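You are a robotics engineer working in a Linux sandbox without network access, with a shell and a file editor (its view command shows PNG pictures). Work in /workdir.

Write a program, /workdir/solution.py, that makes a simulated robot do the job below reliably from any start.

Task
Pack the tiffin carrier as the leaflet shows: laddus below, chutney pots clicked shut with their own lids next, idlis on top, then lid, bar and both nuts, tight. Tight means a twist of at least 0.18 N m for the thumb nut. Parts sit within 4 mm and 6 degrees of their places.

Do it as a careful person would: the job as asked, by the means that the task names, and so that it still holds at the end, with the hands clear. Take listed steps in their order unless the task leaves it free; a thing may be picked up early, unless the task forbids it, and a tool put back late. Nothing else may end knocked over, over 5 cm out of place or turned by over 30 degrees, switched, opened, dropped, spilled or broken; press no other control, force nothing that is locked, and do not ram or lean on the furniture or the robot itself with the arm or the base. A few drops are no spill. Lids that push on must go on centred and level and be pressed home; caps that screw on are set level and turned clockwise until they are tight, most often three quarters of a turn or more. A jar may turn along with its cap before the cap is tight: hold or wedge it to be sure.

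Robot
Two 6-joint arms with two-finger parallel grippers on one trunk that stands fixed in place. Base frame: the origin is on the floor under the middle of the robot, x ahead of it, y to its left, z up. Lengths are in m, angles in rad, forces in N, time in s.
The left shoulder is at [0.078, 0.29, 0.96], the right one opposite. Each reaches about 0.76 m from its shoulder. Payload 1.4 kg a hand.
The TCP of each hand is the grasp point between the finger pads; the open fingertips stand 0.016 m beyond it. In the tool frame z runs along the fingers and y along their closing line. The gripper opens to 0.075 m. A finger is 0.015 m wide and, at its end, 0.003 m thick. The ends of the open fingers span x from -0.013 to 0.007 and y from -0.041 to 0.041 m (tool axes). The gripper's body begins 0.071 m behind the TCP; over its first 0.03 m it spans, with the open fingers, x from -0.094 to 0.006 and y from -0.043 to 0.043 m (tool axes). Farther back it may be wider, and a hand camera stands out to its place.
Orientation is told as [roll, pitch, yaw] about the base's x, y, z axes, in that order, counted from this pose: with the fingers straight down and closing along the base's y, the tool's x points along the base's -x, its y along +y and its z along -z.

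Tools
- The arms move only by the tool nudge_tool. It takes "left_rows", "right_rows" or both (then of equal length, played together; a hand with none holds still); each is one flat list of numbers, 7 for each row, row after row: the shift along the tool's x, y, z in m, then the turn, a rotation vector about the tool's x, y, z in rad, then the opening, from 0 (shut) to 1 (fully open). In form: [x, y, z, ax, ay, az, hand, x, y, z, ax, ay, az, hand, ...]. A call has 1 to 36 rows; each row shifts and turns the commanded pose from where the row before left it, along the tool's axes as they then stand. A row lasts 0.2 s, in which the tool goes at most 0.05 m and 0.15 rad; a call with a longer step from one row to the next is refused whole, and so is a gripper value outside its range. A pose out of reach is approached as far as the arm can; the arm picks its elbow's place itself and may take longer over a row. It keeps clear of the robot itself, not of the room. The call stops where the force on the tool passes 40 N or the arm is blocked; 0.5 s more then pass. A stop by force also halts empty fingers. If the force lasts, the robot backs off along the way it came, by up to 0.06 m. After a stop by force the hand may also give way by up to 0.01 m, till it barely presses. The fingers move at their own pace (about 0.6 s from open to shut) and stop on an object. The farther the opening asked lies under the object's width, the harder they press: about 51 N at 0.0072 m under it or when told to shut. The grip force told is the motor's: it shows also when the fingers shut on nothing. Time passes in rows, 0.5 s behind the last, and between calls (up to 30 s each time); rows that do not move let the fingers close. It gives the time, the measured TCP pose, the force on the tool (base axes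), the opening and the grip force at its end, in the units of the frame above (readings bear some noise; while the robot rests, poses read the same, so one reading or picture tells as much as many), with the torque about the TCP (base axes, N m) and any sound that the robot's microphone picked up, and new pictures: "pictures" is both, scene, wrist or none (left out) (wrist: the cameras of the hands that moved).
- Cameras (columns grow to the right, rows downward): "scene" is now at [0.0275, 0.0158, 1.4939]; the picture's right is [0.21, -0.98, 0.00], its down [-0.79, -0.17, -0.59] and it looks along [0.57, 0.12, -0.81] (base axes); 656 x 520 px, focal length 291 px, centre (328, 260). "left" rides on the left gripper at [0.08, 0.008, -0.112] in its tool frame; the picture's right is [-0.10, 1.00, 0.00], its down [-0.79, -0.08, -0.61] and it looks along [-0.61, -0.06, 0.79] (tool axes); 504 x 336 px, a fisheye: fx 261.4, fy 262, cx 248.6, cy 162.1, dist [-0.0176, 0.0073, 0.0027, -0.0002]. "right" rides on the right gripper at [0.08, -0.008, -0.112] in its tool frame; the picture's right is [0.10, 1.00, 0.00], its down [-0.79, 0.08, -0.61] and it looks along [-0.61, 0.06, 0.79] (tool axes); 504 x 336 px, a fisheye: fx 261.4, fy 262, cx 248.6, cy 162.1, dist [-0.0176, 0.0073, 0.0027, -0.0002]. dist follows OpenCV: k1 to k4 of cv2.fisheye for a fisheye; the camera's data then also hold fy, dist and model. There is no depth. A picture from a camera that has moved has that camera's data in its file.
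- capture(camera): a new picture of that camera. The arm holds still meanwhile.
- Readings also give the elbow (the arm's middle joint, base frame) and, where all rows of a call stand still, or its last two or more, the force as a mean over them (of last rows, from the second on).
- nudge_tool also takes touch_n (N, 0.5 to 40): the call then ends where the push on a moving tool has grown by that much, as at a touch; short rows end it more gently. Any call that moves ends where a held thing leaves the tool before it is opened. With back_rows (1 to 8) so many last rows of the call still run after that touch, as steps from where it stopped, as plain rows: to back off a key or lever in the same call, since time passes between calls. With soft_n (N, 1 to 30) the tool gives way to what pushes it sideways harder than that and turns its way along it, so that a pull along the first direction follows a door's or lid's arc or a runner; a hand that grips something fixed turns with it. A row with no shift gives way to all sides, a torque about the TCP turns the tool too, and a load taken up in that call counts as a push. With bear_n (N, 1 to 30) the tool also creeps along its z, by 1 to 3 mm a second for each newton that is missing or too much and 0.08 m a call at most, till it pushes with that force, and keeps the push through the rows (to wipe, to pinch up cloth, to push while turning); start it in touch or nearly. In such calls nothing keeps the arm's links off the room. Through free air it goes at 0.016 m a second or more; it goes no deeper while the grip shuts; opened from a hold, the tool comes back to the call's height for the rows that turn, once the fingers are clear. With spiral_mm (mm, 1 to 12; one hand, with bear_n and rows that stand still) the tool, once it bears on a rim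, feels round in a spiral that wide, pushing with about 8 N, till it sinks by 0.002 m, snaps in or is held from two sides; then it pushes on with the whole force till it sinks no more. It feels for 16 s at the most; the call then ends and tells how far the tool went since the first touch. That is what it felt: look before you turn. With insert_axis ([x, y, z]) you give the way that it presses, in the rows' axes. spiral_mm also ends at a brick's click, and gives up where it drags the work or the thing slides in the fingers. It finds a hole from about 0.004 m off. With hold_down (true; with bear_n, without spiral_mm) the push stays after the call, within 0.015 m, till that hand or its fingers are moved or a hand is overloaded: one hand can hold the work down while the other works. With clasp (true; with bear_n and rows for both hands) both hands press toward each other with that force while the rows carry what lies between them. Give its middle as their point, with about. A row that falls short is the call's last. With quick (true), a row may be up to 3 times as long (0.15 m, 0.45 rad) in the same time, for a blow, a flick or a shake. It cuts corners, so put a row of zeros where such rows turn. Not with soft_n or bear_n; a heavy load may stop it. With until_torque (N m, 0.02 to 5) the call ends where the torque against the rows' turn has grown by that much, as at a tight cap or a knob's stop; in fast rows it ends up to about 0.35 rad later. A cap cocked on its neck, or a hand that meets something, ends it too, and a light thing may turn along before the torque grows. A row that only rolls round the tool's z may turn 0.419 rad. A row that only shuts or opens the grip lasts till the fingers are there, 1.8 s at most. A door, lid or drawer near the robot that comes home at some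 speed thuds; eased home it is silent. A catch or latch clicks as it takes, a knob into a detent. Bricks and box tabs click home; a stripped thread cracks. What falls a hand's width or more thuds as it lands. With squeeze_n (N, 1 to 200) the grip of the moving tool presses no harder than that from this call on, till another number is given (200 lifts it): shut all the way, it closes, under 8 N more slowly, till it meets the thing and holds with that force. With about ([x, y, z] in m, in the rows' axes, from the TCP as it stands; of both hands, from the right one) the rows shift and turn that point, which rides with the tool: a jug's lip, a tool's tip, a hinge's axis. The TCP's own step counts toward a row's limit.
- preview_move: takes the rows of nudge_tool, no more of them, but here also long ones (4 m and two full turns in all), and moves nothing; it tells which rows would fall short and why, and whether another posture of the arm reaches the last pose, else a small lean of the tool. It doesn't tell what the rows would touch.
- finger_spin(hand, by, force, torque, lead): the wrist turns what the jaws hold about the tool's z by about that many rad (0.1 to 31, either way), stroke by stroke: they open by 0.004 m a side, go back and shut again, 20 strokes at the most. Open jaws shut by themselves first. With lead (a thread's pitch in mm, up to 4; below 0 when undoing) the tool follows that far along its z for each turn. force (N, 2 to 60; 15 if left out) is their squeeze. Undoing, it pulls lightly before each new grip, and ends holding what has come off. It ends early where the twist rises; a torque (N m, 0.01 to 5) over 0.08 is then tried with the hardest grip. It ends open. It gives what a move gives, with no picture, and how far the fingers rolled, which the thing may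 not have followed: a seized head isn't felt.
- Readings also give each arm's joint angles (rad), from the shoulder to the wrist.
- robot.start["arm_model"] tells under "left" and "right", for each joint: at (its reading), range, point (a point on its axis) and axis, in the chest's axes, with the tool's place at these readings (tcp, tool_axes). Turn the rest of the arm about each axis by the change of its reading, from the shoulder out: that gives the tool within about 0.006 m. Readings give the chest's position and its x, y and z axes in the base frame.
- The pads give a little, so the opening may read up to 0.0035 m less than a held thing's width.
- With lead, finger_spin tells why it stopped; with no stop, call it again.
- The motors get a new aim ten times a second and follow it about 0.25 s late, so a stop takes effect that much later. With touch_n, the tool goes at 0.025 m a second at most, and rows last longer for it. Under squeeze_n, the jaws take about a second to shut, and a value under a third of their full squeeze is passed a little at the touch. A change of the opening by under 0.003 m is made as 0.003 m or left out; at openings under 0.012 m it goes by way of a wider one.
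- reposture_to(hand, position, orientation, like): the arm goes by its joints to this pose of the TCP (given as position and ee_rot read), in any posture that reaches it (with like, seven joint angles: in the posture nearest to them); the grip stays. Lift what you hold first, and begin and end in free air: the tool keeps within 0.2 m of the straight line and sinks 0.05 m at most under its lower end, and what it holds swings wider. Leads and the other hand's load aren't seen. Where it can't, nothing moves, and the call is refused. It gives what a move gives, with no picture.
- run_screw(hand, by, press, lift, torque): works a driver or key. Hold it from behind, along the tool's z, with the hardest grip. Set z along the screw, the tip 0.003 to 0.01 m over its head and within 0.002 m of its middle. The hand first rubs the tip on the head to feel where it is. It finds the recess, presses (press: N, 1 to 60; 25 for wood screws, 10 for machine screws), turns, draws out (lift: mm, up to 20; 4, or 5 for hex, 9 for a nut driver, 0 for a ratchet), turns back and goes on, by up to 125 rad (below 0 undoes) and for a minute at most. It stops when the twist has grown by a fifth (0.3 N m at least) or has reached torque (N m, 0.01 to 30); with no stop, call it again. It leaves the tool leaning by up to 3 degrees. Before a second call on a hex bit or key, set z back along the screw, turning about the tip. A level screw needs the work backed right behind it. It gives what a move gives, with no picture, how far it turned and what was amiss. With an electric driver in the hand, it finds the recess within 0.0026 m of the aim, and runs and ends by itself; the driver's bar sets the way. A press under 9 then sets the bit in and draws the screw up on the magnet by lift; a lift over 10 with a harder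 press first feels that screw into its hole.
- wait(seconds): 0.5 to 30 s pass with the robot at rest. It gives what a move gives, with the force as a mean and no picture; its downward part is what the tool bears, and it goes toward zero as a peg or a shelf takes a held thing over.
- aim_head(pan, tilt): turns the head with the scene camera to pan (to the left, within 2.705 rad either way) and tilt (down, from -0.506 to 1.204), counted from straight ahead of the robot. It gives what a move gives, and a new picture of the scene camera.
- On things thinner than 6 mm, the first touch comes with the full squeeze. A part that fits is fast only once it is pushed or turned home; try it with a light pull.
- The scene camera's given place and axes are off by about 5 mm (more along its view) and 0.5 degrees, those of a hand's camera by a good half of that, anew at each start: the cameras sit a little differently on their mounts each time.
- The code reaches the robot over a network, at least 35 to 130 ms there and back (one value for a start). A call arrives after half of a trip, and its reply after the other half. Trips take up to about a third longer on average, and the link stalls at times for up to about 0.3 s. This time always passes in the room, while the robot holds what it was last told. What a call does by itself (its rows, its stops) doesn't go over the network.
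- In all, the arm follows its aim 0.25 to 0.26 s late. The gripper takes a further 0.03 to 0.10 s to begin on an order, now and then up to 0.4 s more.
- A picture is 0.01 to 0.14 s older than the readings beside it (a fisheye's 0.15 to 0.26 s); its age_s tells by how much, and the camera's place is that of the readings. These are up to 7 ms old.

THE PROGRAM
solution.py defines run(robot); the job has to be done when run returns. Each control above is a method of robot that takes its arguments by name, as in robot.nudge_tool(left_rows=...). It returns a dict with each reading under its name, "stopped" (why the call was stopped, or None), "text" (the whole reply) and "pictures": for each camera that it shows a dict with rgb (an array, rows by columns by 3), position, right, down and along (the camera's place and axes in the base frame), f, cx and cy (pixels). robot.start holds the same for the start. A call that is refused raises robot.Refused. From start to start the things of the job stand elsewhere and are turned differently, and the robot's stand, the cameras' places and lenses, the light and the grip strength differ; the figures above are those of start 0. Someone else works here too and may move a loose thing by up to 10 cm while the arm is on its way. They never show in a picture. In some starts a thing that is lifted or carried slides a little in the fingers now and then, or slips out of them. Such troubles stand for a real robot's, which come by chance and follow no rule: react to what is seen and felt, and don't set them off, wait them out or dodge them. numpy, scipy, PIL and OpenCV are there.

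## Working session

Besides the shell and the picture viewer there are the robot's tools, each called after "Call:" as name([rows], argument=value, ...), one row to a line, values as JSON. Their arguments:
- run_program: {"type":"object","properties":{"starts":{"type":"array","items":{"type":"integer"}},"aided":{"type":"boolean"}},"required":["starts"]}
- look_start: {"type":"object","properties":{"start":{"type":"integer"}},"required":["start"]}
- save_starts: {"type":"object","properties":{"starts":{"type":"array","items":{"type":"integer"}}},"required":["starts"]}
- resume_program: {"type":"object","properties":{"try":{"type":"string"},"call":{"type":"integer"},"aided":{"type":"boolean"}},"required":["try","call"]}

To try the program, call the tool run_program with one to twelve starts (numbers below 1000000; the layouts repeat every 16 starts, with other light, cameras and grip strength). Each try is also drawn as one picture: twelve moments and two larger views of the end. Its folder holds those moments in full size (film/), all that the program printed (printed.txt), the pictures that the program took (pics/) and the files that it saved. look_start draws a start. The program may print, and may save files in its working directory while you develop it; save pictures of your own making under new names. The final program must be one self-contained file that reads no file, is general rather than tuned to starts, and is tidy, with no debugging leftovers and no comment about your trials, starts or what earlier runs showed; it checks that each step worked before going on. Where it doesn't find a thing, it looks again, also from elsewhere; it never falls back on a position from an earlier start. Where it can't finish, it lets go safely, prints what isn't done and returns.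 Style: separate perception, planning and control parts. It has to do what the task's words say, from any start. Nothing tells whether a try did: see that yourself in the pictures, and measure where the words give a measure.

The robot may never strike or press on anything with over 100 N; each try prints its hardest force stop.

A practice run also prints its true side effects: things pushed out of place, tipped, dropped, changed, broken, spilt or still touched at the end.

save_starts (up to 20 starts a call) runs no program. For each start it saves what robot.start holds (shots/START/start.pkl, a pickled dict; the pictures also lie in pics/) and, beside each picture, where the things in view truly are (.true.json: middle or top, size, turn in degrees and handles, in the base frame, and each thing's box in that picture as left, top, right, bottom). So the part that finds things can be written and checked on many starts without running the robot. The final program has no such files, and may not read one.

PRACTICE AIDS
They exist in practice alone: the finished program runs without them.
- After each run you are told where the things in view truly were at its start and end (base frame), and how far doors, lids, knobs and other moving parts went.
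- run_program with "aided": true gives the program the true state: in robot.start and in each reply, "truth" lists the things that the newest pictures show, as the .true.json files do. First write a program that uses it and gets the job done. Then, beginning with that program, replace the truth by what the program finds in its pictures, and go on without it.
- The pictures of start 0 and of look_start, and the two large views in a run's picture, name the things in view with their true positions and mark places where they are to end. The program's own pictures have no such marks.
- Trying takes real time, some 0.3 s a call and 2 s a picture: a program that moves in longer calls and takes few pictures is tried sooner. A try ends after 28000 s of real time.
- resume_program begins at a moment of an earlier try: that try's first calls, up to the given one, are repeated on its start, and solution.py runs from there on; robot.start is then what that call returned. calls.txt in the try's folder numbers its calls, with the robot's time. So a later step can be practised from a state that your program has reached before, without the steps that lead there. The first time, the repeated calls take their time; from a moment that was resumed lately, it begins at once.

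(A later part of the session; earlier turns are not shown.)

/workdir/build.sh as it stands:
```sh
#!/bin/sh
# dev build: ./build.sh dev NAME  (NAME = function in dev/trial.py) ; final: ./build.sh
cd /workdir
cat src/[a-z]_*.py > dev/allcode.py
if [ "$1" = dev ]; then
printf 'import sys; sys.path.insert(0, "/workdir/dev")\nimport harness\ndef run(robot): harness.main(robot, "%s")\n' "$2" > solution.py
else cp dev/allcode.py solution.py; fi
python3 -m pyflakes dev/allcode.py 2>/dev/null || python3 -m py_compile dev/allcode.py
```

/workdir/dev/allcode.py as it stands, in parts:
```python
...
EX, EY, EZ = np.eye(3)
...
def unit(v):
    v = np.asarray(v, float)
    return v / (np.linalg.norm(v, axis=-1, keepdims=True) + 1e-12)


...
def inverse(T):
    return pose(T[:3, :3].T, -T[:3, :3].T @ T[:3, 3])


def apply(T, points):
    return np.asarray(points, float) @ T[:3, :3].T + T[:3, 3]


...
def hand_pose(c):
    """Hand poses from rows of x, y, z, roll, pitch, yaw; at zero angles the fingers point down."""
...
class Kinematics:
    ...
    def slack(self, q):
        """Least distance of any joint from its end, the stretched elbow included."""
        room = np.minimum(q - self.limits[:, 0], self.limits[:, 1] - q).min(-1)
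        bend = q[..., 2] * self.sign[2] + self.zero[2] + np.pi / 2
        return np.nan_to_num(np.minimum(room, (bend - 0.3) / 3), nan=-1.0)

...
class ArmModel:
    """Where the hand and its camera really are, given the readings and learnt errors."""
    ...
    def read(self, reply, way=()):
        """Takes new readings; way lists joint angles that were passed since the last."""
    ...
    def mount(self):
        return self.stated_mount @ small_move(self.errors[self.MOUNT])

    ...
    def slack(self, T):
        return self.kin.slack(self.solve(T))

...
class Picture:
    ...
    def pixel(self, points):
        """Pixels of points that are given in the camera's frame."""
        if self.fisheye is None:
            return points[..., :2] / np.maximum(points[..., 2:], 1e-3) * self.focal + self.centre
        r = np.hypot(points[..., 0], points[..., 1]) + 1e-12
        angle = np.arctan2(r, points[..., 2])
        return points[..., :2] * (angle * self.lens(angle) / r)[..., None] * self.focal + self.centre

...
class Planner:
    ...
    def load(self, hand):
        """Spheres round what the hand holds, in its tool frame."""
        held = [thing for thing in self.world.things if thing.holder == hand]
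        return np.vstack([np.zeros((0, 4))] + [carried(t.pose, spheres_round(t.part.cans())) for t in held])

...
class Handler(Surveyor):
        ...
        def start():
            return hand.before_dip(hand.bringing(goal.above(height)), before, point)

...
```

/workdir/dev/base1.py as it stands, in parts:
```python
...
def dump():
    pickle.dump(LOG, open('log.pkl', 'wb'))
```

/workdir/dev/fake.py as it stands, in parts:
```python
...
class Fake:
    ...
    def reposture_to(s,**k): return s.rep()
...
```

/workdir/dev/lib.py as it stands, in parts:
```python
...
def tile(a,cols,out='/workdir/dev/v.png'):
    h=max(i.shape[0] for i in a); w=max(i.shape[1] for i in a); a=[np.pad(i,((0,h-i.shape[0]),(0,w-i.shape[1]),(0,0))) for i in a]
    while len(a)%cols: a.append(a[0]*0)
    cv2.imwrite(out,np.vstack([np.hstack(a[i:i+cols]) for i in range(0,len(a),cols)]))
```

View /workdir/dev/v.png

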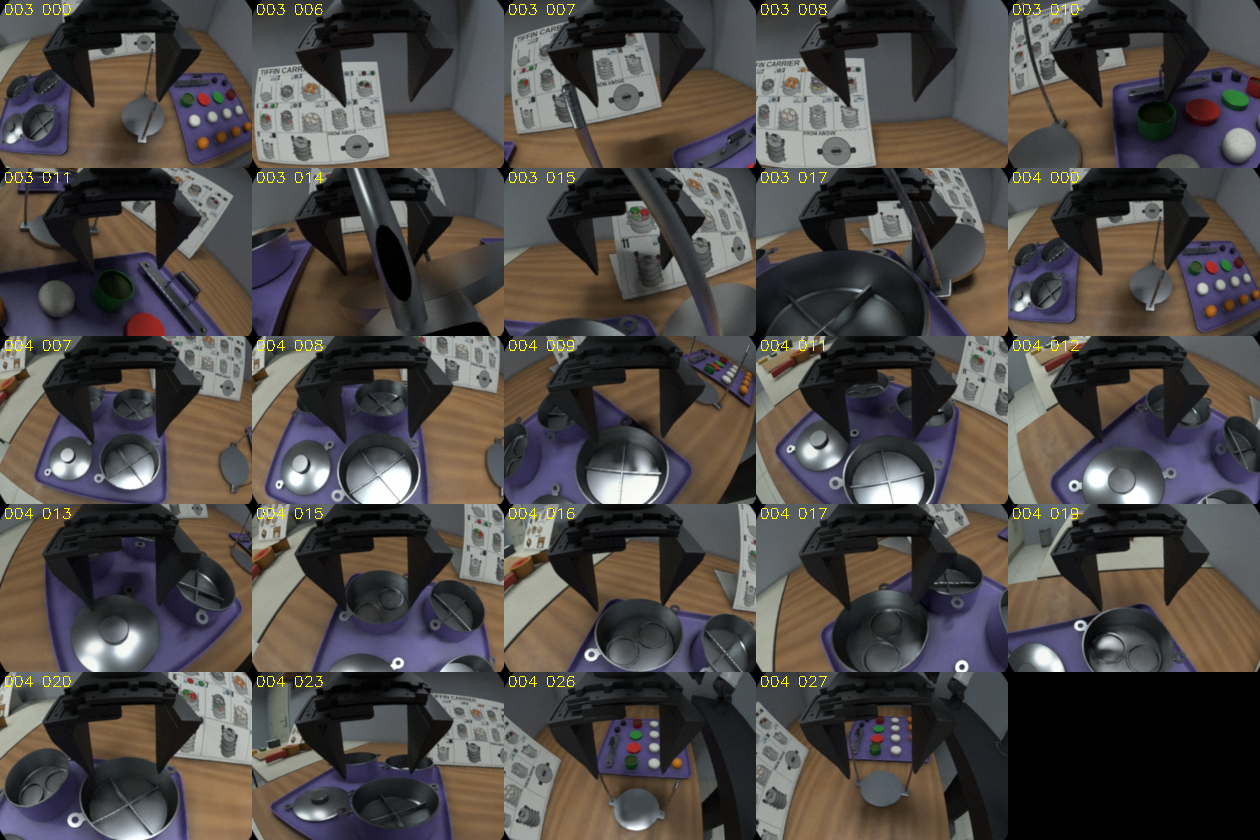

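```bash
cd /workdir && ls shots | tr '\n' ' '; python3 - <<'EOF'
import json,glob
for s in (0,1,3):
    T=json.load(open(glob.glob('shots/%d/pics/*scene*.true.json'%s)[0])); 
    T=T if isinstance(T,list) else T.get('things',T)
    print(s,[ (x['name'],x['centre']) for x in T if 'frame' in x['name'] or 'leaf' in x['name'] or 'tray' in x['name']])
EOF
python3 - <<'EOF'
import cv2,glob,numpy as np
ims=[]
for s in range(8):
    im=cv2.imread(glob.glob('/workdir/shots/%d/pics/*scene.png'%s)[0])[70:330,180:500].copy(); cv2.putText(im,str(s),(3,14),0,.5,(0,255,255),1); ims.append(im)
cv2.imwrite('/workdir/dev/v.png',np.vstack([np.hstack(ims[i:i+4]) for i in range(0,8,4)]))
EOF
sed -n 1,221p src/b_arm.py
```

```text
0 1 10 11 12 13 14 15 2 3 4 5 6 7 8 9 0 [('tiffin frame', [0.545, 0.167, 0.831])]
1 [('tiffin frame', [0.384, 0.082, 0.831])]
3 [('tiffin frame', [0.578, -0.034, 0.831])]
# =====================================================================================
# Arm model: ideal kinematics, and the errors that lie between readings and real hand.
# =====================================================================================

JOINT_SLOTS = [0, 1, 3, 4, 5, 6]
MAX_OPENING = 0.075
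LEAST_SLACK = 0.035     # nearer to its end, a joint does not follow its aim
FULL_SQUEEZE, LIGHT_SQUEEZE, SOFT_SQUEEZE = 200, 12, 3
FINGERTIP = np.array([[0.007, 0.0, 0.016], [-0.008, 0.0, 0.016]])


def read_pose(reply, hand):
    return hand_pose([*reply[hand + "_position"], *reply[hand + "_ee_rot"]])


def camera_pose(shot):
    axes = np.array([shot["right"], shot["down"], shot["along"]], float).T
    return pose(orthonormal(axes), shot["position"])


def finger_spheres():
    """Spheres (x, y, z, radius) that fill the finger on the tool's +y side when it is shut."""
    spheres = []
    for z in (14.5, 11, 7, 3, -2, -7, -12, -18, -25, -33, -42, -54):
        r = np.interp(z, (-65, -50, -12, 16), (11, 10.5, 3, 1.5))
        back = np.interp(z, (-45, -32, 16), (-88, -55, -8)) + 1.2 * r
        count = int((7.5 - r - back) / max(5, 1.3 * r)) + 2
        spheres += [(x, r, z, r) for x in np.linspace(back, 7.5 - r, count)]
    spheres += [(x, 17, -60, 5) for x in np.linspace(-84, 4, 12)]
    return np.array(spheres) / 1000


FINGER = finger_spheres()
PALM = np.vstack([grid(np.linspace(-78, -10, 5), np.linspace(-29, 29, 4), [-82], [17]),
                  grid(np.linspace(-88, 0, 12), [-39, 39], [-72, -94], [6]),
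                  grid([-88, 0], np.linspace(-32, 32, 9), [-72, -94], [6]),
                  grid([-44], [0], [-110, -130, -150], [31])]) / 1000
CAMERA_BOOM = np.vstack([grid(np.linspace(-10, 65, 7), [0], [-126], [10]), [[85, 0, -122, 23]]]) / 1000


def hand_spheres(opening):
    """The gripper and its camera, in the tool frame."""
    finger = FINGER + [0, opening / 2, 0, 0]
    return np.vstack([finger, finger * [1, -1, 1, 1], PALM, CAMERA_BOOM])


def carried(T, spheres):
    """Spheres after a move by a pose, or by each of a stack of poses."""
    centres = spheres[:, :3] @ np.swapaxes(T[..., :3, :3], -1, -2) + T[..., None, :3, 3]
    return np.concatenate([centres, np.broadcast_to(spheres[:, 3:], centres.shape[:-1] + (1,))], -1)


class Kinematics:
    """Closed-form kinematics of a yaw-pitch-pitch-pitch-yaw-roll arm; works on stacks."""

    def __init__(self, start, hand):
        model = start["arm_model"][hand]
        chest = np.array(start["chest position"], float)
        points = np.array(model["point"])[JOINT_SLOTS] + chest
        axes = unit(np.array(model["axis"])[JOINT_SLOTS])
        tool = pose(orthonormal(np.array(model["tool_axes"]).T), np.array(model["tcp"]) + chest)
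        self.limits = np.array(model["range"])[JOINT_SLOTS]
        self.shoulder = np.r_[points[0, :2], points[1, 2]]
        wrist = points[4] + axes[4] * ((points[5] - points[4]) @ axes[4])
        self.links = [np.linalg.norm(b - a) for a, b in
                      zip([self.shoulder, *points[1:4]], [*points[1:4], wrist])]
        self.wrist = apply(inverse(tool), wrist) * [1, 0, 1]
        self.sign, self.zero = np.ones(6), np.zeros(6)
        ideal = self.solve(tool)
        self.sign = np.sign((self.chain(ideal)[2] * axes).sum(1))
        self.zero = ideal - self.sign * np.array(model["at"])[JOINT_SLOTS]

    def chain(self, q):
        """Tool pose, and a point and the direction of each joint's axis."""
        c = np.asarray(q) * self.sign + self.zero
        swing = about(2, c[..., 0])
        upper, fore, wrist = (swing @ about(1, c[..., 1:k].sum(-1)) for k in (2, 3, 4))
        p1 = self.shoulder + self.links[0] * swing[..., 0]
        p2 = p1 + self.links[1] * upper[..., 2]
        p3 = p2 + self.links[2] * fore[..., 0]
        p4 = p3 - self.links[3] * wrist[..., 2]
        R = wrist @ about(0, c[..., 4]) @ about(2, c[..., 5])
        T = np.zeros(c.shape[:-1] + (4, 4))
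        T[..., :3, :3] = R @ FINGERS_DOWN
        T[..., :3, 3] = p4 - T[..., :3, :3] @ self.wrist
        T[..., 3, 3] = 1
        points = np.stack([0 * p1 + self.shoulder, p1, p2, p3, p4, p4], -2)
        axes = np.stack([swing[..., 2]] + [swing[..., 1]] * 3 + [wrist[..., 0], R[..., 2]], -2)
        return T, points, axes * self.sign[:, None]

    def tool(self, q):
        return self.chain(q)[0]

    def solve(self, T):
        """Joint angles for a tool pose; NaN where it is out of reach."""
        w = T[..., :3, 3] + T[..., :3, :3] @ self.wrist - self.shoulder
        c0 = np.arctan2(w[..., 1], w[..., 0])
        M = about(2, -c0) @ T[..., :3, :3] @ FINGERS_DOWN
        c4 = np.arcsin(np.clip(-M[..., 1, 2], -1, 1))
        c5 = np.arctan2(M[..., 1, 0], M[..., 1, 1])
        pitch = np.arctan2(M[..., 0, 2], M[..., 2, 2])
        ahead = np.hypot(w[..., 0], w[..., 1]) - self.links[0] + self.links[3] * np.sin(pitch)
        up = w[..., 2] + self.links[3] * np.cos(pitch)
        a, b, d = self.links[1], self.links[2], np.hypot(ahead, up)
        with np.errstate(invalid="ignore"):
            c1 = np.arctan2(ahead, up) - np.arccos((a * a + d * d - b * b) / (2 * a * d))
        fore = np.arctan2(a * np.cos(c1) - up, ahead - a * np.sin(c1))
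        c = np.stack([c0, c1, fore - c1, pitch - fore, c4, c5], -1)
        return (c - self.zero) * self.sign

    def slack(self, q):
        """Least distance of any joint from its end, the stretched elbow included."""
        room = np.minimum(q - self.limits[:, 0], self.limits[:, 1] - q).min(-1)
        bend = q[..., 2] * self.sign[2] + self.zero[2] + np.pi / 2
        return np.nan_to_num(np.minimum(room, (bend - 0.3) / 3), nan=-1.0)

    def weight_torques(self, q):
        """Rough torque of the links' weight about each joint."""
        T, P, A = self.chain(q)
        hand = T[..., :3, 3] + T[..., :3, :3] @ [-0.04, 0.0, -0.09]
        middles = np.concatenate([(P[..., :5, :] + P[..., 1:, :]) / 2, hand[..., None, :]], -2)
        weights = 9.81 * np.array([0.0, 1.2, 1.0, 0.45, 0.4, 0.9])
        borne = np.triu(np.tile(weights, (6, 1)))
        lever = borne @ middles - borne.sum(1)[:, None] * P
        return (np.cross(lever, -EZ) * A).sum(-1)


class ArmModel:
    """Where the hand and its camera really are, given the readings and learnt errors."""

    OFFSET, BASE, SAG, PLAY, DRIFT, MOUNT = (slice(6 * i, 6 * i + 6) for i in range(6))
    USUAL = np.r_[np.zeros(12), 0.0, 0.0006, 0.0005, 0.005, 0.005, 0.0,
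                  0.0025, 0.0, 0.0, 0.0005, 0.002, 0.001, np.zeros(12)]
    DRIFT_SPREAD = np.array([0.0005] * 3 + [0.0016] * 3)
    SPREAD = np.r_[0.015, 0.02, 0.02, 0.05, 0.04, 0.05,
                   0.012, 0.008, 0.008, 0.015, 0.025, 0.015,
                   0.0, 0.001, 0.0015, 0.005, 0.005, 0.0,
                   0.0015, 0.0005, 0.0005, 0.001, 0.001, 0.001,
                   DRIFT_SPREAD,
                   0.003, 0.003, 0.003, 0.004, 0.004, 0.004]

    def __init__(self, start, hand):
        self.hand = hand
        self.kin = Kinematics(start, hand)
        self.errors = self.USUAL.copy()
        self.side = np.zeros(6)
        self.q = np.array(start[hand + "_joint angles"])[JOINT_SLOTS]
        self.read(start)
        self.stated_mount = inverse(read_pose(start, hand)) @ camera_pose(start["pictures"][hand])

    def read(self, reply, way=()):
        """Takes new readings; way lists joint angles that were passed since the last."""
        q = np.array(reply[self.hand + "_joint angles"])[JOINT_SLOTS]
        T, P, A = self.kin.chain(q)
        told = read_pose(reply, self.hand)
        J = np.vstack([np.cross(A, T[:3, 3] - P).T / 1e-4, A.T / 4e-4, np.eye(6) / 8e-4])
        miss = np.r_[(told[:3, 3] - T[:3, 3]) / 1e-4, turn_vector(told[:3, :3] @ T[:3, :3].T) / 4e-4, np.zeros(6)]
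        for passed in [*way, q + np.linalg.lstsq(J, miss, rcond=None)[0]]:
            self.side = self.side_after(self.side, passed - self.q)
            self.q = passed
        self.opening = float(reply[self.hand + "_grip_width"])

    def side_after(self, side, step):
        """Which flank of its play each joint lies on (-1 to 1) after a step."""
        return np.clip(side + step / np.maximum(self.errors[self.PLAY], 0.001), -1, 1)

    def base(self):
        at = pose(p=self.kin.shoulder)
        return at @ small_move(self.errors[self.BASE]) @ inverse(at)

    def bend(self, q, side):
        e = self.errors
        return e[self.OFFSET] + e[self.SAG] * self.kin.weight_torques(q) - e[self.PLAY] * side

    def tool(self, q=None):
        q = self.q if q is None else q
        return self.base() @ self.kin.tool(q + self.bend(q, self.side)) @ small_move(self.errors[self.DRIFT])

    def mount(self):
        return self.stated_mount @ small_move(self.errors[self.MOUNT])

    def camera(self):
        return self.tool() @ self.mount()

    def solve(self, T, side=0.0):
        """Readings at which the real hand is at T."""
        links = self.kin.solve(inverse(self.base()) @ T @ inverse(small_move(self.errors[self.DRIFT])))
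        return links - self.bend(links - self.errors[self.OFFSET], side)

    def slack(self, T):
        return self.kin.slack(self.solve(T))

    def within_reach(self, T):
        """A pose, leaned outward about the fingertips as far as the wrist needs to get there."""
        tips = apply(T, FINGERTIP.mean(0))
        axis, leans = heading(bearing(tips - self.kin.shoulder) - np.pi / 2), np.arange(0, 0.2, 0.01)
        leaned = np.array([turned_about(T, tips, axis * lean) for lean in leans])
        return leaned[np.argmax(np.minimum(self.slack(leaned), LEAST_SLACK) - 0.2 * leans)]

    def link_spheres(self, q):
        """Spheres that fill the arm from its shoulder to its wrist."""
        P = apply(self.base(), self.kin.chain(q + self.errors[self.OFFSET])[1])
        ahead = unit(np.cross(P[..., 4, :] - P[..., 3, :], np.cross(P[..., 2, :] - P[..., 1, :],
                                                                    P[..., 3, :] - P[..., 2, :])))
        centres = [P[..., j, :] + t * (P[..., j + 1, :] - P[..., j, :]) for j in (1, 2) for t in np.arange(6) / 6]
        centres += [P[..., 3, :], P[..., 4, :], P[..., 4, :] + 0.045 * ahead]
        radii = np.array([0.055] * 7 + [0.045] * 6 + [0.038, 0.032])
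        centres = np.stack(centres, -2)
        return np.concatenate([centres, np.broadcast_to(radii[:, None], centres.shape[:-1] + (1,))], -1)

    def spheres(self):
        return np.vstack([carried(self.tool(), hand_spheres(self.opening)), self.link_spheres(self.q)])

    def sensitivity(self):
        """How the real hand moves (base axes) with each of the errors."""
        _, P, A = self.kin.chain(self.q + self.bend(self.q, self.side))
        joints = adjoint(self.base()) @ np.vstack([np.cross(P, A).T, A.T])
        return np.hstack([joints, adjoint(pose(p=self.kin.shoulder)), joints * self.kin.weight_torques(self.q),
                          -joints * self.side, adjoint(self.tool()), np.zeros((6, 6))])
```

View /workdir/dev/v.png

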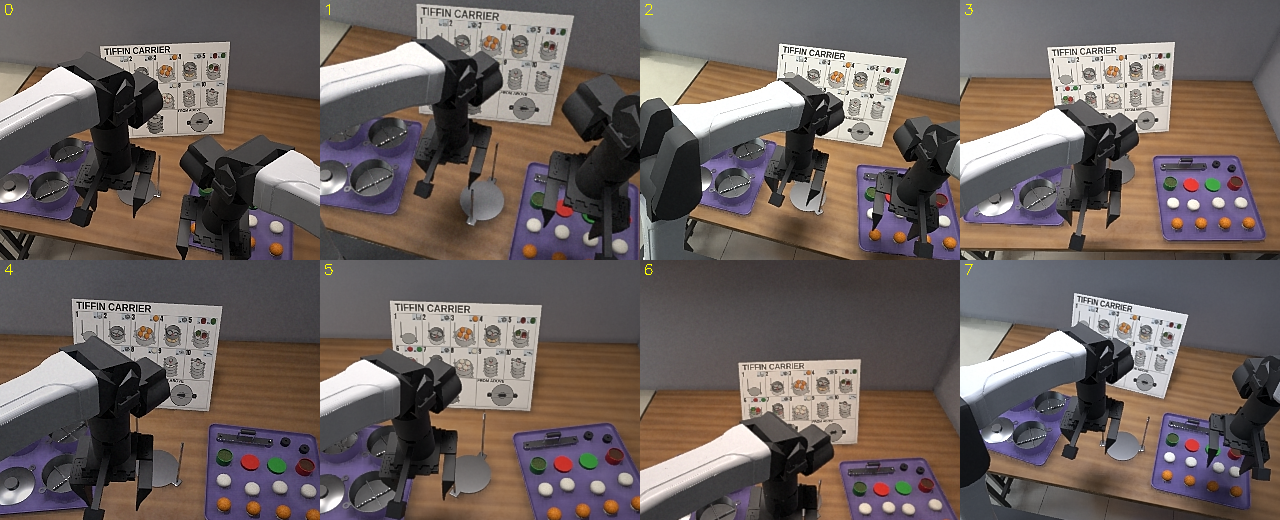

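```bash
cd /workdir && python3 - <<'EOF'
import cv2,numpy as np
im=cv2.rotate(cv2.imread('runs/003_start1/pics/008_left.png'),cv2.ROTATE_180)
a=cv2.resize(im[120:270,20:140],None,fx=6,fy=6,interpolation=cv2.INTER_CUBIC)
im=cv2.rotate(cv2.imread('runs/003_start1/pics/006_left.png'),cv2.ROTATE_180)
b=cv2.resize(im[130:280,60:180],None,fx=6,fy=6,interpolation=cv2.INTER_CUBIC)
cv2.imwrite('dev/v.png',np.hstack([a,b]))
EOF
cat runs/003_start1/solution.py | head -40; cat runs/003_start1/pics/008_left.json
```

```text
import numpy as np, pickle, time, os, sys
from scipy.spatial.transform import Rotation as Rot
R0 = np.diag([-1.0, 1.0, -1.0])
def rpy2R(rpy): return Rot.from_euler('xyz', rpy).as_matrix() @ R0
def R2rpy(R): return Rot.from_matrix(R @ R0.T).as_euler('xyz')
LOG = []
class Ctl:
    def __init__(s, robot):
        s.r = robot; s.last = robot.start
        s.cmd = {h: s.pose(h) for h in ('left', 'right')}
        s.grip = {'left': 1.0, 'right': 1.0}
        LOG.append(('start', None, robot.start))
    def pose(s, h):
        return np.array(s.last[h + '_position'], float), rpy2R(s.last[h + '_ee_rot'])
    def call(s, name, **kw):
        rep = getattr(s.r, name)(**kw)
        if 'left_position' in rep: s.last = rep
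        LOG.append((name, kw, rep))
        return rep
    def rows(s, h, p1, R1, g, step=0.04, astep=0.13, n=None):
        p0, Ra = s.cmd[h]
        rv = Rot.from_matrix(Ra.T @ R1).as_rotvec()
        if n is None: n = max(1, int(np.ceil(max(np.linalg.norm(p1 - p0) / step, np.linalg.norm(rv) / astep))))
        out = []; R = Ra
        for i in range(n):
            out += list(R.T @ (p1 - p0) / n) + list(rv / n) + [g]
            R = R @ Rot.from_rotvec(rv / n).as_matrix()
        return [float(v) for v in out]
    def go(s, h, p, rpy, g=None, pictures='none', **kw):
        p = np.array(p, float); R = rpy2R(rpy) if np.ndim(rpy) == 1 else rpy
        if g is None: g = s.grip[h]
        s.grip[h] = g
        rk = {k: kw.pop(k) for k in ('step', 'astep', 'n') if k in kw}
        rows = s.rows(h, p, R, g, **rk)
        rep = s.call('nudge_tool', **{h + '_rows': rows}, **({'pictures': pictures} if pictures != 'none' else {}), **kw)
        s.cmd[h] = (p, R)
        pm, Rm = s.pose(h)
        print(h, 'go', np.round(p, 4), 'err mm', np.round((pm - p) * 1000, 1), 'deg', np.round(np.degrees(Rot.from_matrix(Rm @ R.T).as_rotvec()), 2), 'F', rep[h + '_ft_force'], 'w', rep[h+'_grip_width'], 'q', rep[h + '_joint angles'], rep['stopped'], 't', rep['clock'])
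        return rep
def dump():
{"position": [0.4416, -0.0319, 0.9498], "right": [0.1941, 0.9806, 0.0281], "down": [0.1559, -0.0592, 0.986], "along": [0.9685, -0.187, -0.1643], "f": 261.4, "cx": 248.6, "cy": 162.1, "fy": 262.0, "dist": [-0.0176, 0.0073, 0.0027, -0.0002], "model": "fisheye", "age_s": 0.228}
```

View /workdir/dev/v.png

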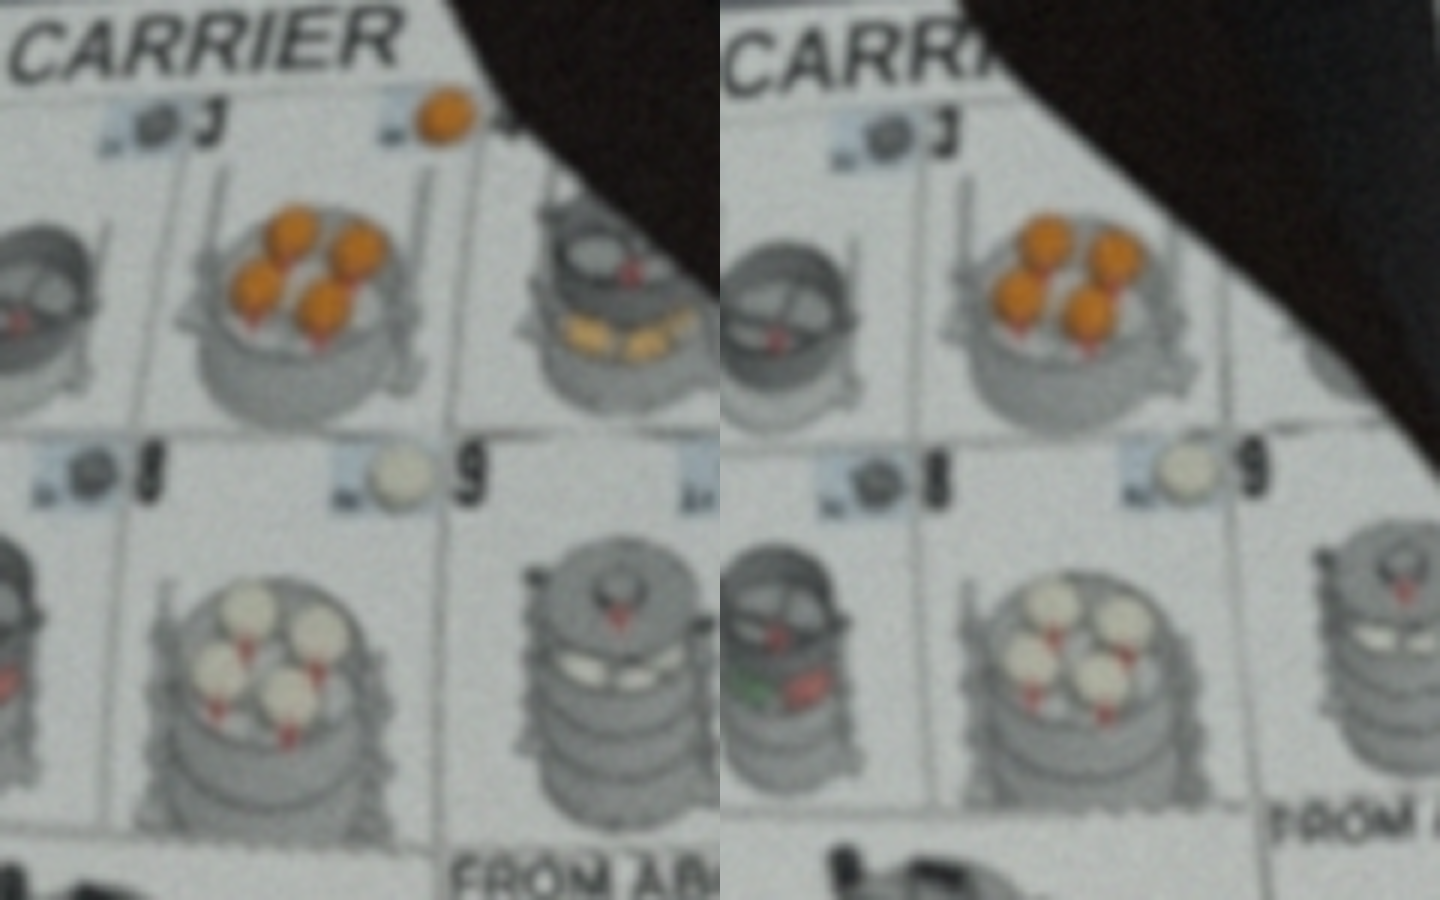

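```bash
cd /workdir && export OMP_NUM_THREADS=1 OPENBLAS_NUM_THREADS=1 && cat > /tmp/tri.py <<'EOF'
exec(open('/workdir/dev/lib.py').read())
import json
def pic(n):
    j=json.load(open('/workdir/runs/003_start1/pics/%s_left.json'%n)); j['rgb']=cv2.imread('/workdir/runs/003_start1/pics/%s_left.png'%n)[...,::-1]; return Picture('left',j,np.ones(3))
A,B=pic('008'),pic('006')
def ray(p,u,v): return p.stated[:3,3], p.stated[:3,:3]@p.ray(np.array([503-u,335-v],float))
for a,b in (((20+307/6,120+272/6),(60+(1068-720)/6,130+280/6)),((20+268/6,120+652/6),(60+(1078-720)/6,130+642/6))):
    (o1,d1),(o2,d2)=ray(A,*a),ray(B,*b); t=np.linalg.lstsq(np.c_[d1,-d2],o2-o1,rcond=None)[0]; print(o1+d1*t[0],o2+d2*t[1],t,o1,o2)
st=pickle.load(open('/workdir/shots/1/start.pkl','rb')); S=Picture('scene',st['pictures']['scene'],np.ones(3))
for uv in ((413,194),(285,184),(433,83),(277,73),(351,113)):
    d=S.stated[:3,:3]@S.ray(np.array(uv,float)); o=S.stated[:3,3]; print(uv,[np.round(o+d*(z-o[2])/d[2],3) for z in (.74,.9,.95,1.0)])
EOF
python3 /tmp/tri.py
```

```text
[0.85 0.2  0.91] [0.85 0.19 0.92] [0.47 0.47] [ 0.44 -0.03  0.95] [0.43 0.03 1.03]
[0.78 0.19 0.83] [0.79 0.19 0.83] [0.43 0.44] [ 0.44 -0.03  0.95] [0.43 0.03 1.03]
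(413, 194) [array([ 0.7 , -0.07,  0.74]), array([ 0.55, -0.05,  0.9 ]), array([ 0.51, -0.04,  0.95]), array([ 0.46, -0.04,  1.  ])]
(285, 184) [array([0.62, 0.34, 0.74]), array([0.49, 0.27, 0.9 ]), array([0.45, 0.25, 0.95]), array([0.41, 0.23, 1.  ])]
(433, 83) [array([ 1.29, -0.06,  0.74]), array([ 1.02, -0.04,  0.9 ]), array([ 0.93, -0.03,  0.95]), array([ 0.85, -0.03,  1.  ])]
(277, 73) [array([1.18, 0.58, 0.74]), array([0.93, 0.46, 0.9 ]), array([0.85, 0.42, 0.95]), array([0.77, 0.38, 1.  ])]
(351, 113) [array([1.02, 0.22, 0.74]), array([0.81, 0.18, 0.9 ]), array([0.74, 0.16, 0.95]), array([0.67, 0.15, 1.  ])]
```

```bash
cd /workdir && export OMP_NUM_THREADS=1 OPENBLAS_NUM_THREADS=1 && cat > /tmp/plan.py <<'EOF'
exec(open('/workdir/dev/lib.py').read())
st=pickle.load(open('/workdir/shots/1/start.pkl','rb')); arm=ArmModel(st,'left'); rng=np.random.default_rng(0)
P=np.array([.80,.18,.87]); nrm=unit([-.68,-.14,.72]); n=200000
c=np.c_[rng.uniform(.6,.85,n),rng.uniform(.1,.35,n),rng.uniform(.9,1.1,n),rng.uniform(-.2,.2,n),rng.uniform(-1.4,-.5,n),rng.uniform(-.6,.3,n)]
T=hand_pose(c); ok=arm.slack(T)>.06; T,c=T[ok],c[ok]; C=T@arm.mount(); v=P-C[:,:3,3]; d=np.linalg.norm(v,axis=1); l=np.einsum('nji,nj->ni',T[:,:3,:3],unit(v))
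ok=(l[:,0]<-.2)&(l[:,0]>-.3)&(np.abs(l[:,1])<.3)&((T[:,:3,3]-P)@nrm>.06)&(C[:,2,3]>.96)
cost=d/np.abs(unit(v)@nrm)**.5; cost[~ok]=9
for i in np.argsort(cost)[:60:10]: print([round(float(x),3) for x in c[i]],'d %.3f'%d[i],C[i,:3,3])
EOF
python3 /tmp/plan.py
```

```text
[0.705, 0.17, 0.964, -0.002, -0.959, -0.172] d 0.249 [0.57 0.2  0.96]
[0.71, 0.244, 0.965, -0.041, -0.935, 0.063] d 0.257 [0.57 0.25 0.97]
[0.686, 0.176, 0.962, -0.189, -0.893, -0.048] d 0.268 [0.55 0.21 0.97]
[0.689, 0.191, 0.97, 0.109, -0.975, -0.558] d 0.263 [0.57 0.26 0.97]
[0.689, 0.204, 0.974, 0.183, -0.983, -0.37] d 0.270 [0.56 0.24 0.97]
[0.68, 0.203, 0.977, -0.045, -0.976, 0.099] d 0.279 [0.54 0.2  0.97]
```

```bash
cd /workdir && cat >> dev/trial.py <<'EOF'
def leaflet(job, tag):
    rb = harness.R
    for c in ([.45, .25, 1.06, 0, -.6, 0], [.62, .22, 1.02, 0, -.9, -.1], [.705, .18, .975, 0, -.96, -.17], [.71, .244, .975, -.04, -.935, .06], [.69, .2, .98, .1, -.975, -.5], [.69, .176, .975, -.18, -.9, -.05], [.70, .2, .975, 0, -1.0, -.2], [.62, .22, 1.02, 0, -.9, -.1]):
        try: rb.reposture_to(hand='left', position=c[:3], orientation=c[3:]); rb.wait(seconds=0.5); rb.capture(camera='left')
        except rb.Refused as e: print(e)
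EOF
./build.sh dev leaflet
```

```text
(no output)
```

Call:
run_program(starts=[1], aided=true)

```text
start 1: the program ran to its end; ended at 17 s after 24 calls; force stops 0; side effects: none; picture: runs/033_start1/film.png
truly, at the start (base frame, m): tiffin frame middle [0.384, 0.082, 0.831], turned -9.0 degrees; divided tin middle [0.347, 0.379, 0.768], turned -43.0 degrees; pot tin middle [0.481, 0.54, 0.768], turned -33.0 degrees; divided tin middle [0.498, 0.397, 0.768], turned -41.0 degrees; tiffin lid middle [0.33, 0.522, 0.753], turned -35.0 degrees; laddu middle [0.273, -0.068, 0.763], turned -89.0 degrees; idli middle [0.346, -0.067, 0.755], turned -89.0 degrees; laddu middle [0.275, -0.14, 0.763], turned -89.0 degrees; idli middle [0.348, -0.139, 0.755], turned -89.0 degrees; laddu middle [0.276, -0.212, 0.763], turned -89.0 degrees; idli middle [0.349, -0.211, 0.755], turned -89.0 degrees; laddu middle [0.277, -0.284, 0.763], turned -89.0 degrees; idli middle [0.35, -0.283, 0.755], turned -89.0 degrees; chutney pot middle [0.419, -0.065, 0.757], turned -89.0 degrees; chutney pot middle [0.423, -0.281, 0.757], turned -89.0 degrees; carrying bar middle [0.493, -0.122, 0.772], turned -89.0 degrees
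truly, at the end (base frame, m): tiffin frame middle [0.384, 0.082, 0.831], turned -9.0 degrees; divided tin middle [0.347, 0.379, 0.768], turned -43.0 degrees; pot tin middle [0.481, 0.54, 0.768], turned -33.0 degrees; divided tin middle [0.498, 0.397, 0.768], turned -41.0 degrees; tiffin lid middle [0.33, 0.522, 0.753], turned -35.0 degrees; laddu middle [0.273, -0.068, 0.763], turned -89.0 degrees; idli middle [0.346, -0.067, 0.755], turned -89.0 degrees; laddu middle [0.275, -0.14, 0.763], turned -89.0 degrees; idli middle [0.348, -0.139, 0.755], turned -89.0 degrees; laddu middle [0.276, -0.212, 0.763], turned -89.0 degrees; idli middle [0.349, -0.211, 0.755], turned -89.0 degrees; laddu middle [0.277, -0.284, 0.763], turned -89.0 degrees; idli middle [0.35, -0.283, 0.755], turned -89.0 degrees; chutney pot middle [0.419, -0.065, 0.757], turned -89.0 degrees; chutney pot middle [0.423, -0.281, 0.757], turned -89.0 degrees; carrying bar middle [0.493, -0.122, 0.772], turned -89.0 degrees
calls 24 clock 16.8 real 13 cpu 1
```

```bash
cd /workdir && cp dev/sol_v1.py solution.py && python3 - <<'EOF'
import cv2,glob,numpy as np
fs=sorted(glob.glob('runs/033_start1/pics/*_left.png'))[3:]
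ims=[]
for f in fs:
    im=cv2.rotate(cv2.imread(f),cv2.ROTATE_180); cv2.putText(im,f.split('/')[-1][:3],(3,14),0,.5,(0,255,255),1); ims.append(im)
while len(ims)%3: ims.append(ims[0]*0)
cv2.imwrite('dev/v.png',np.vstack([np.hstack(ims[i:i+3]) for i in range(0,len(ims),3)]))
EOF
```

```text
(no output)
```

View /workdir/dev/v.png

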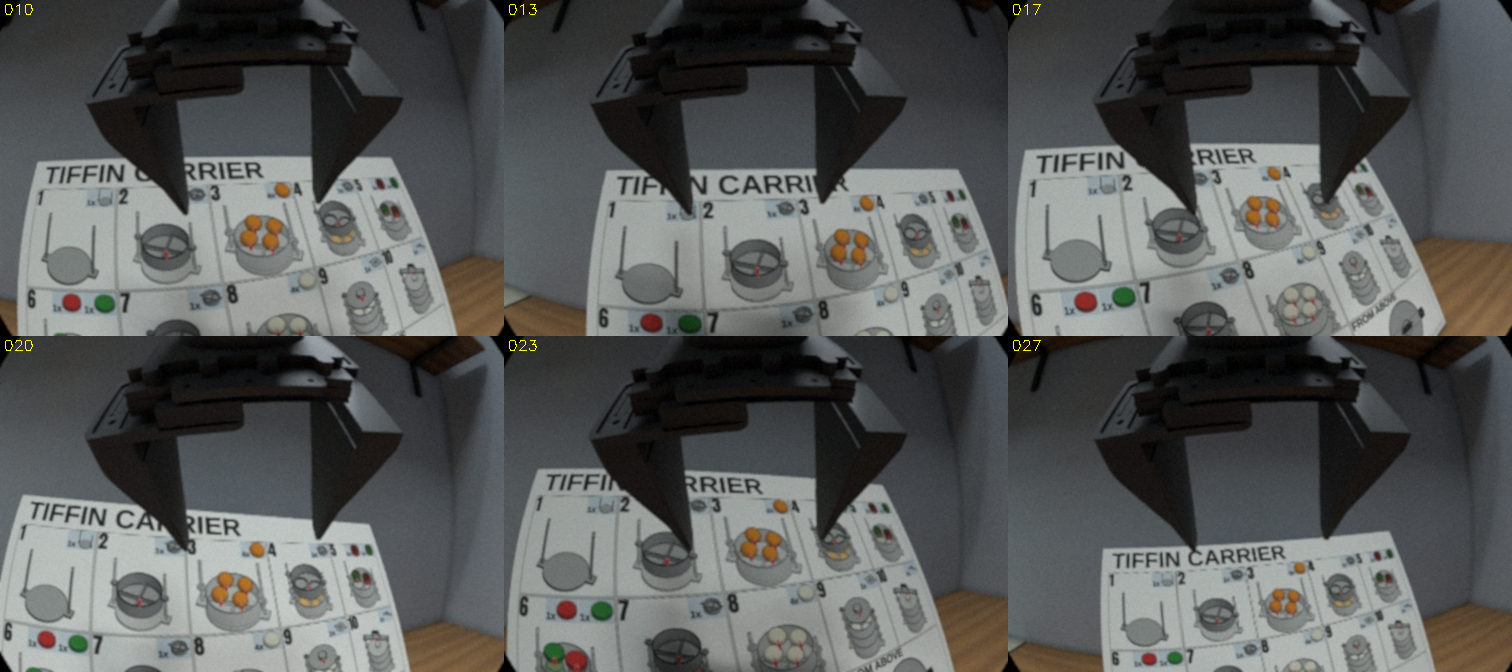

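```bash
cd /workdir && export OMP_NUM_THREADS=1 OPENBLAS_NUM_THREADS=1 && cat > /tmp/rect.py <<'EOF'
exec(open('/workdir/dev/lib.py').read())
import json
def pic(n):
    j=json.load(open('/workdir/runs/033_start1/pics/%s_left.json'%n)); j['rgb']=cv2.imread('/workdir/runs/033_start1/pics/%s_left.png'%n)[...,::-1].copy(); p=Picture('left',j,np.ones(3)); p.raw=j['rgb']; return p
nrm=unit([-.68,-.14,.72]); ex=unit(np.cross(EZ,nrm)); ey=np.cross(nrm,ex)
ims=[]
for n,u,v in (('010',263,241),('023',258,219),('020',233,261),('017',300,306),('023',283,312)):
    p=pic(n); d=p.stated[:3,:3]@p.ray(np.array([503-u,335-v],float)); c=p.stated[:3,3]+d*.25
    t=np.linspace(-.05,.05,500); X=c+t[None,:,None]*ex-t[:,None,None]*ey
    uv=np.float32(p.pixel(apply(inverse(p.stated),X))); im=cv2.remap(p.raw[...,::-1].copy(),uv[...,0],uv[...,1],cv2.INTER_CUBIC)
    im=cv2.convertScaleAbs(im,alpha=1.5,beta=-20); ims.append(im)
pickle.dump(ims,open('/tmp/ims.pkl','wb')); tile(ims,3)
EOF
python3 /tmp/rect.py
```

```text
(no output)
```

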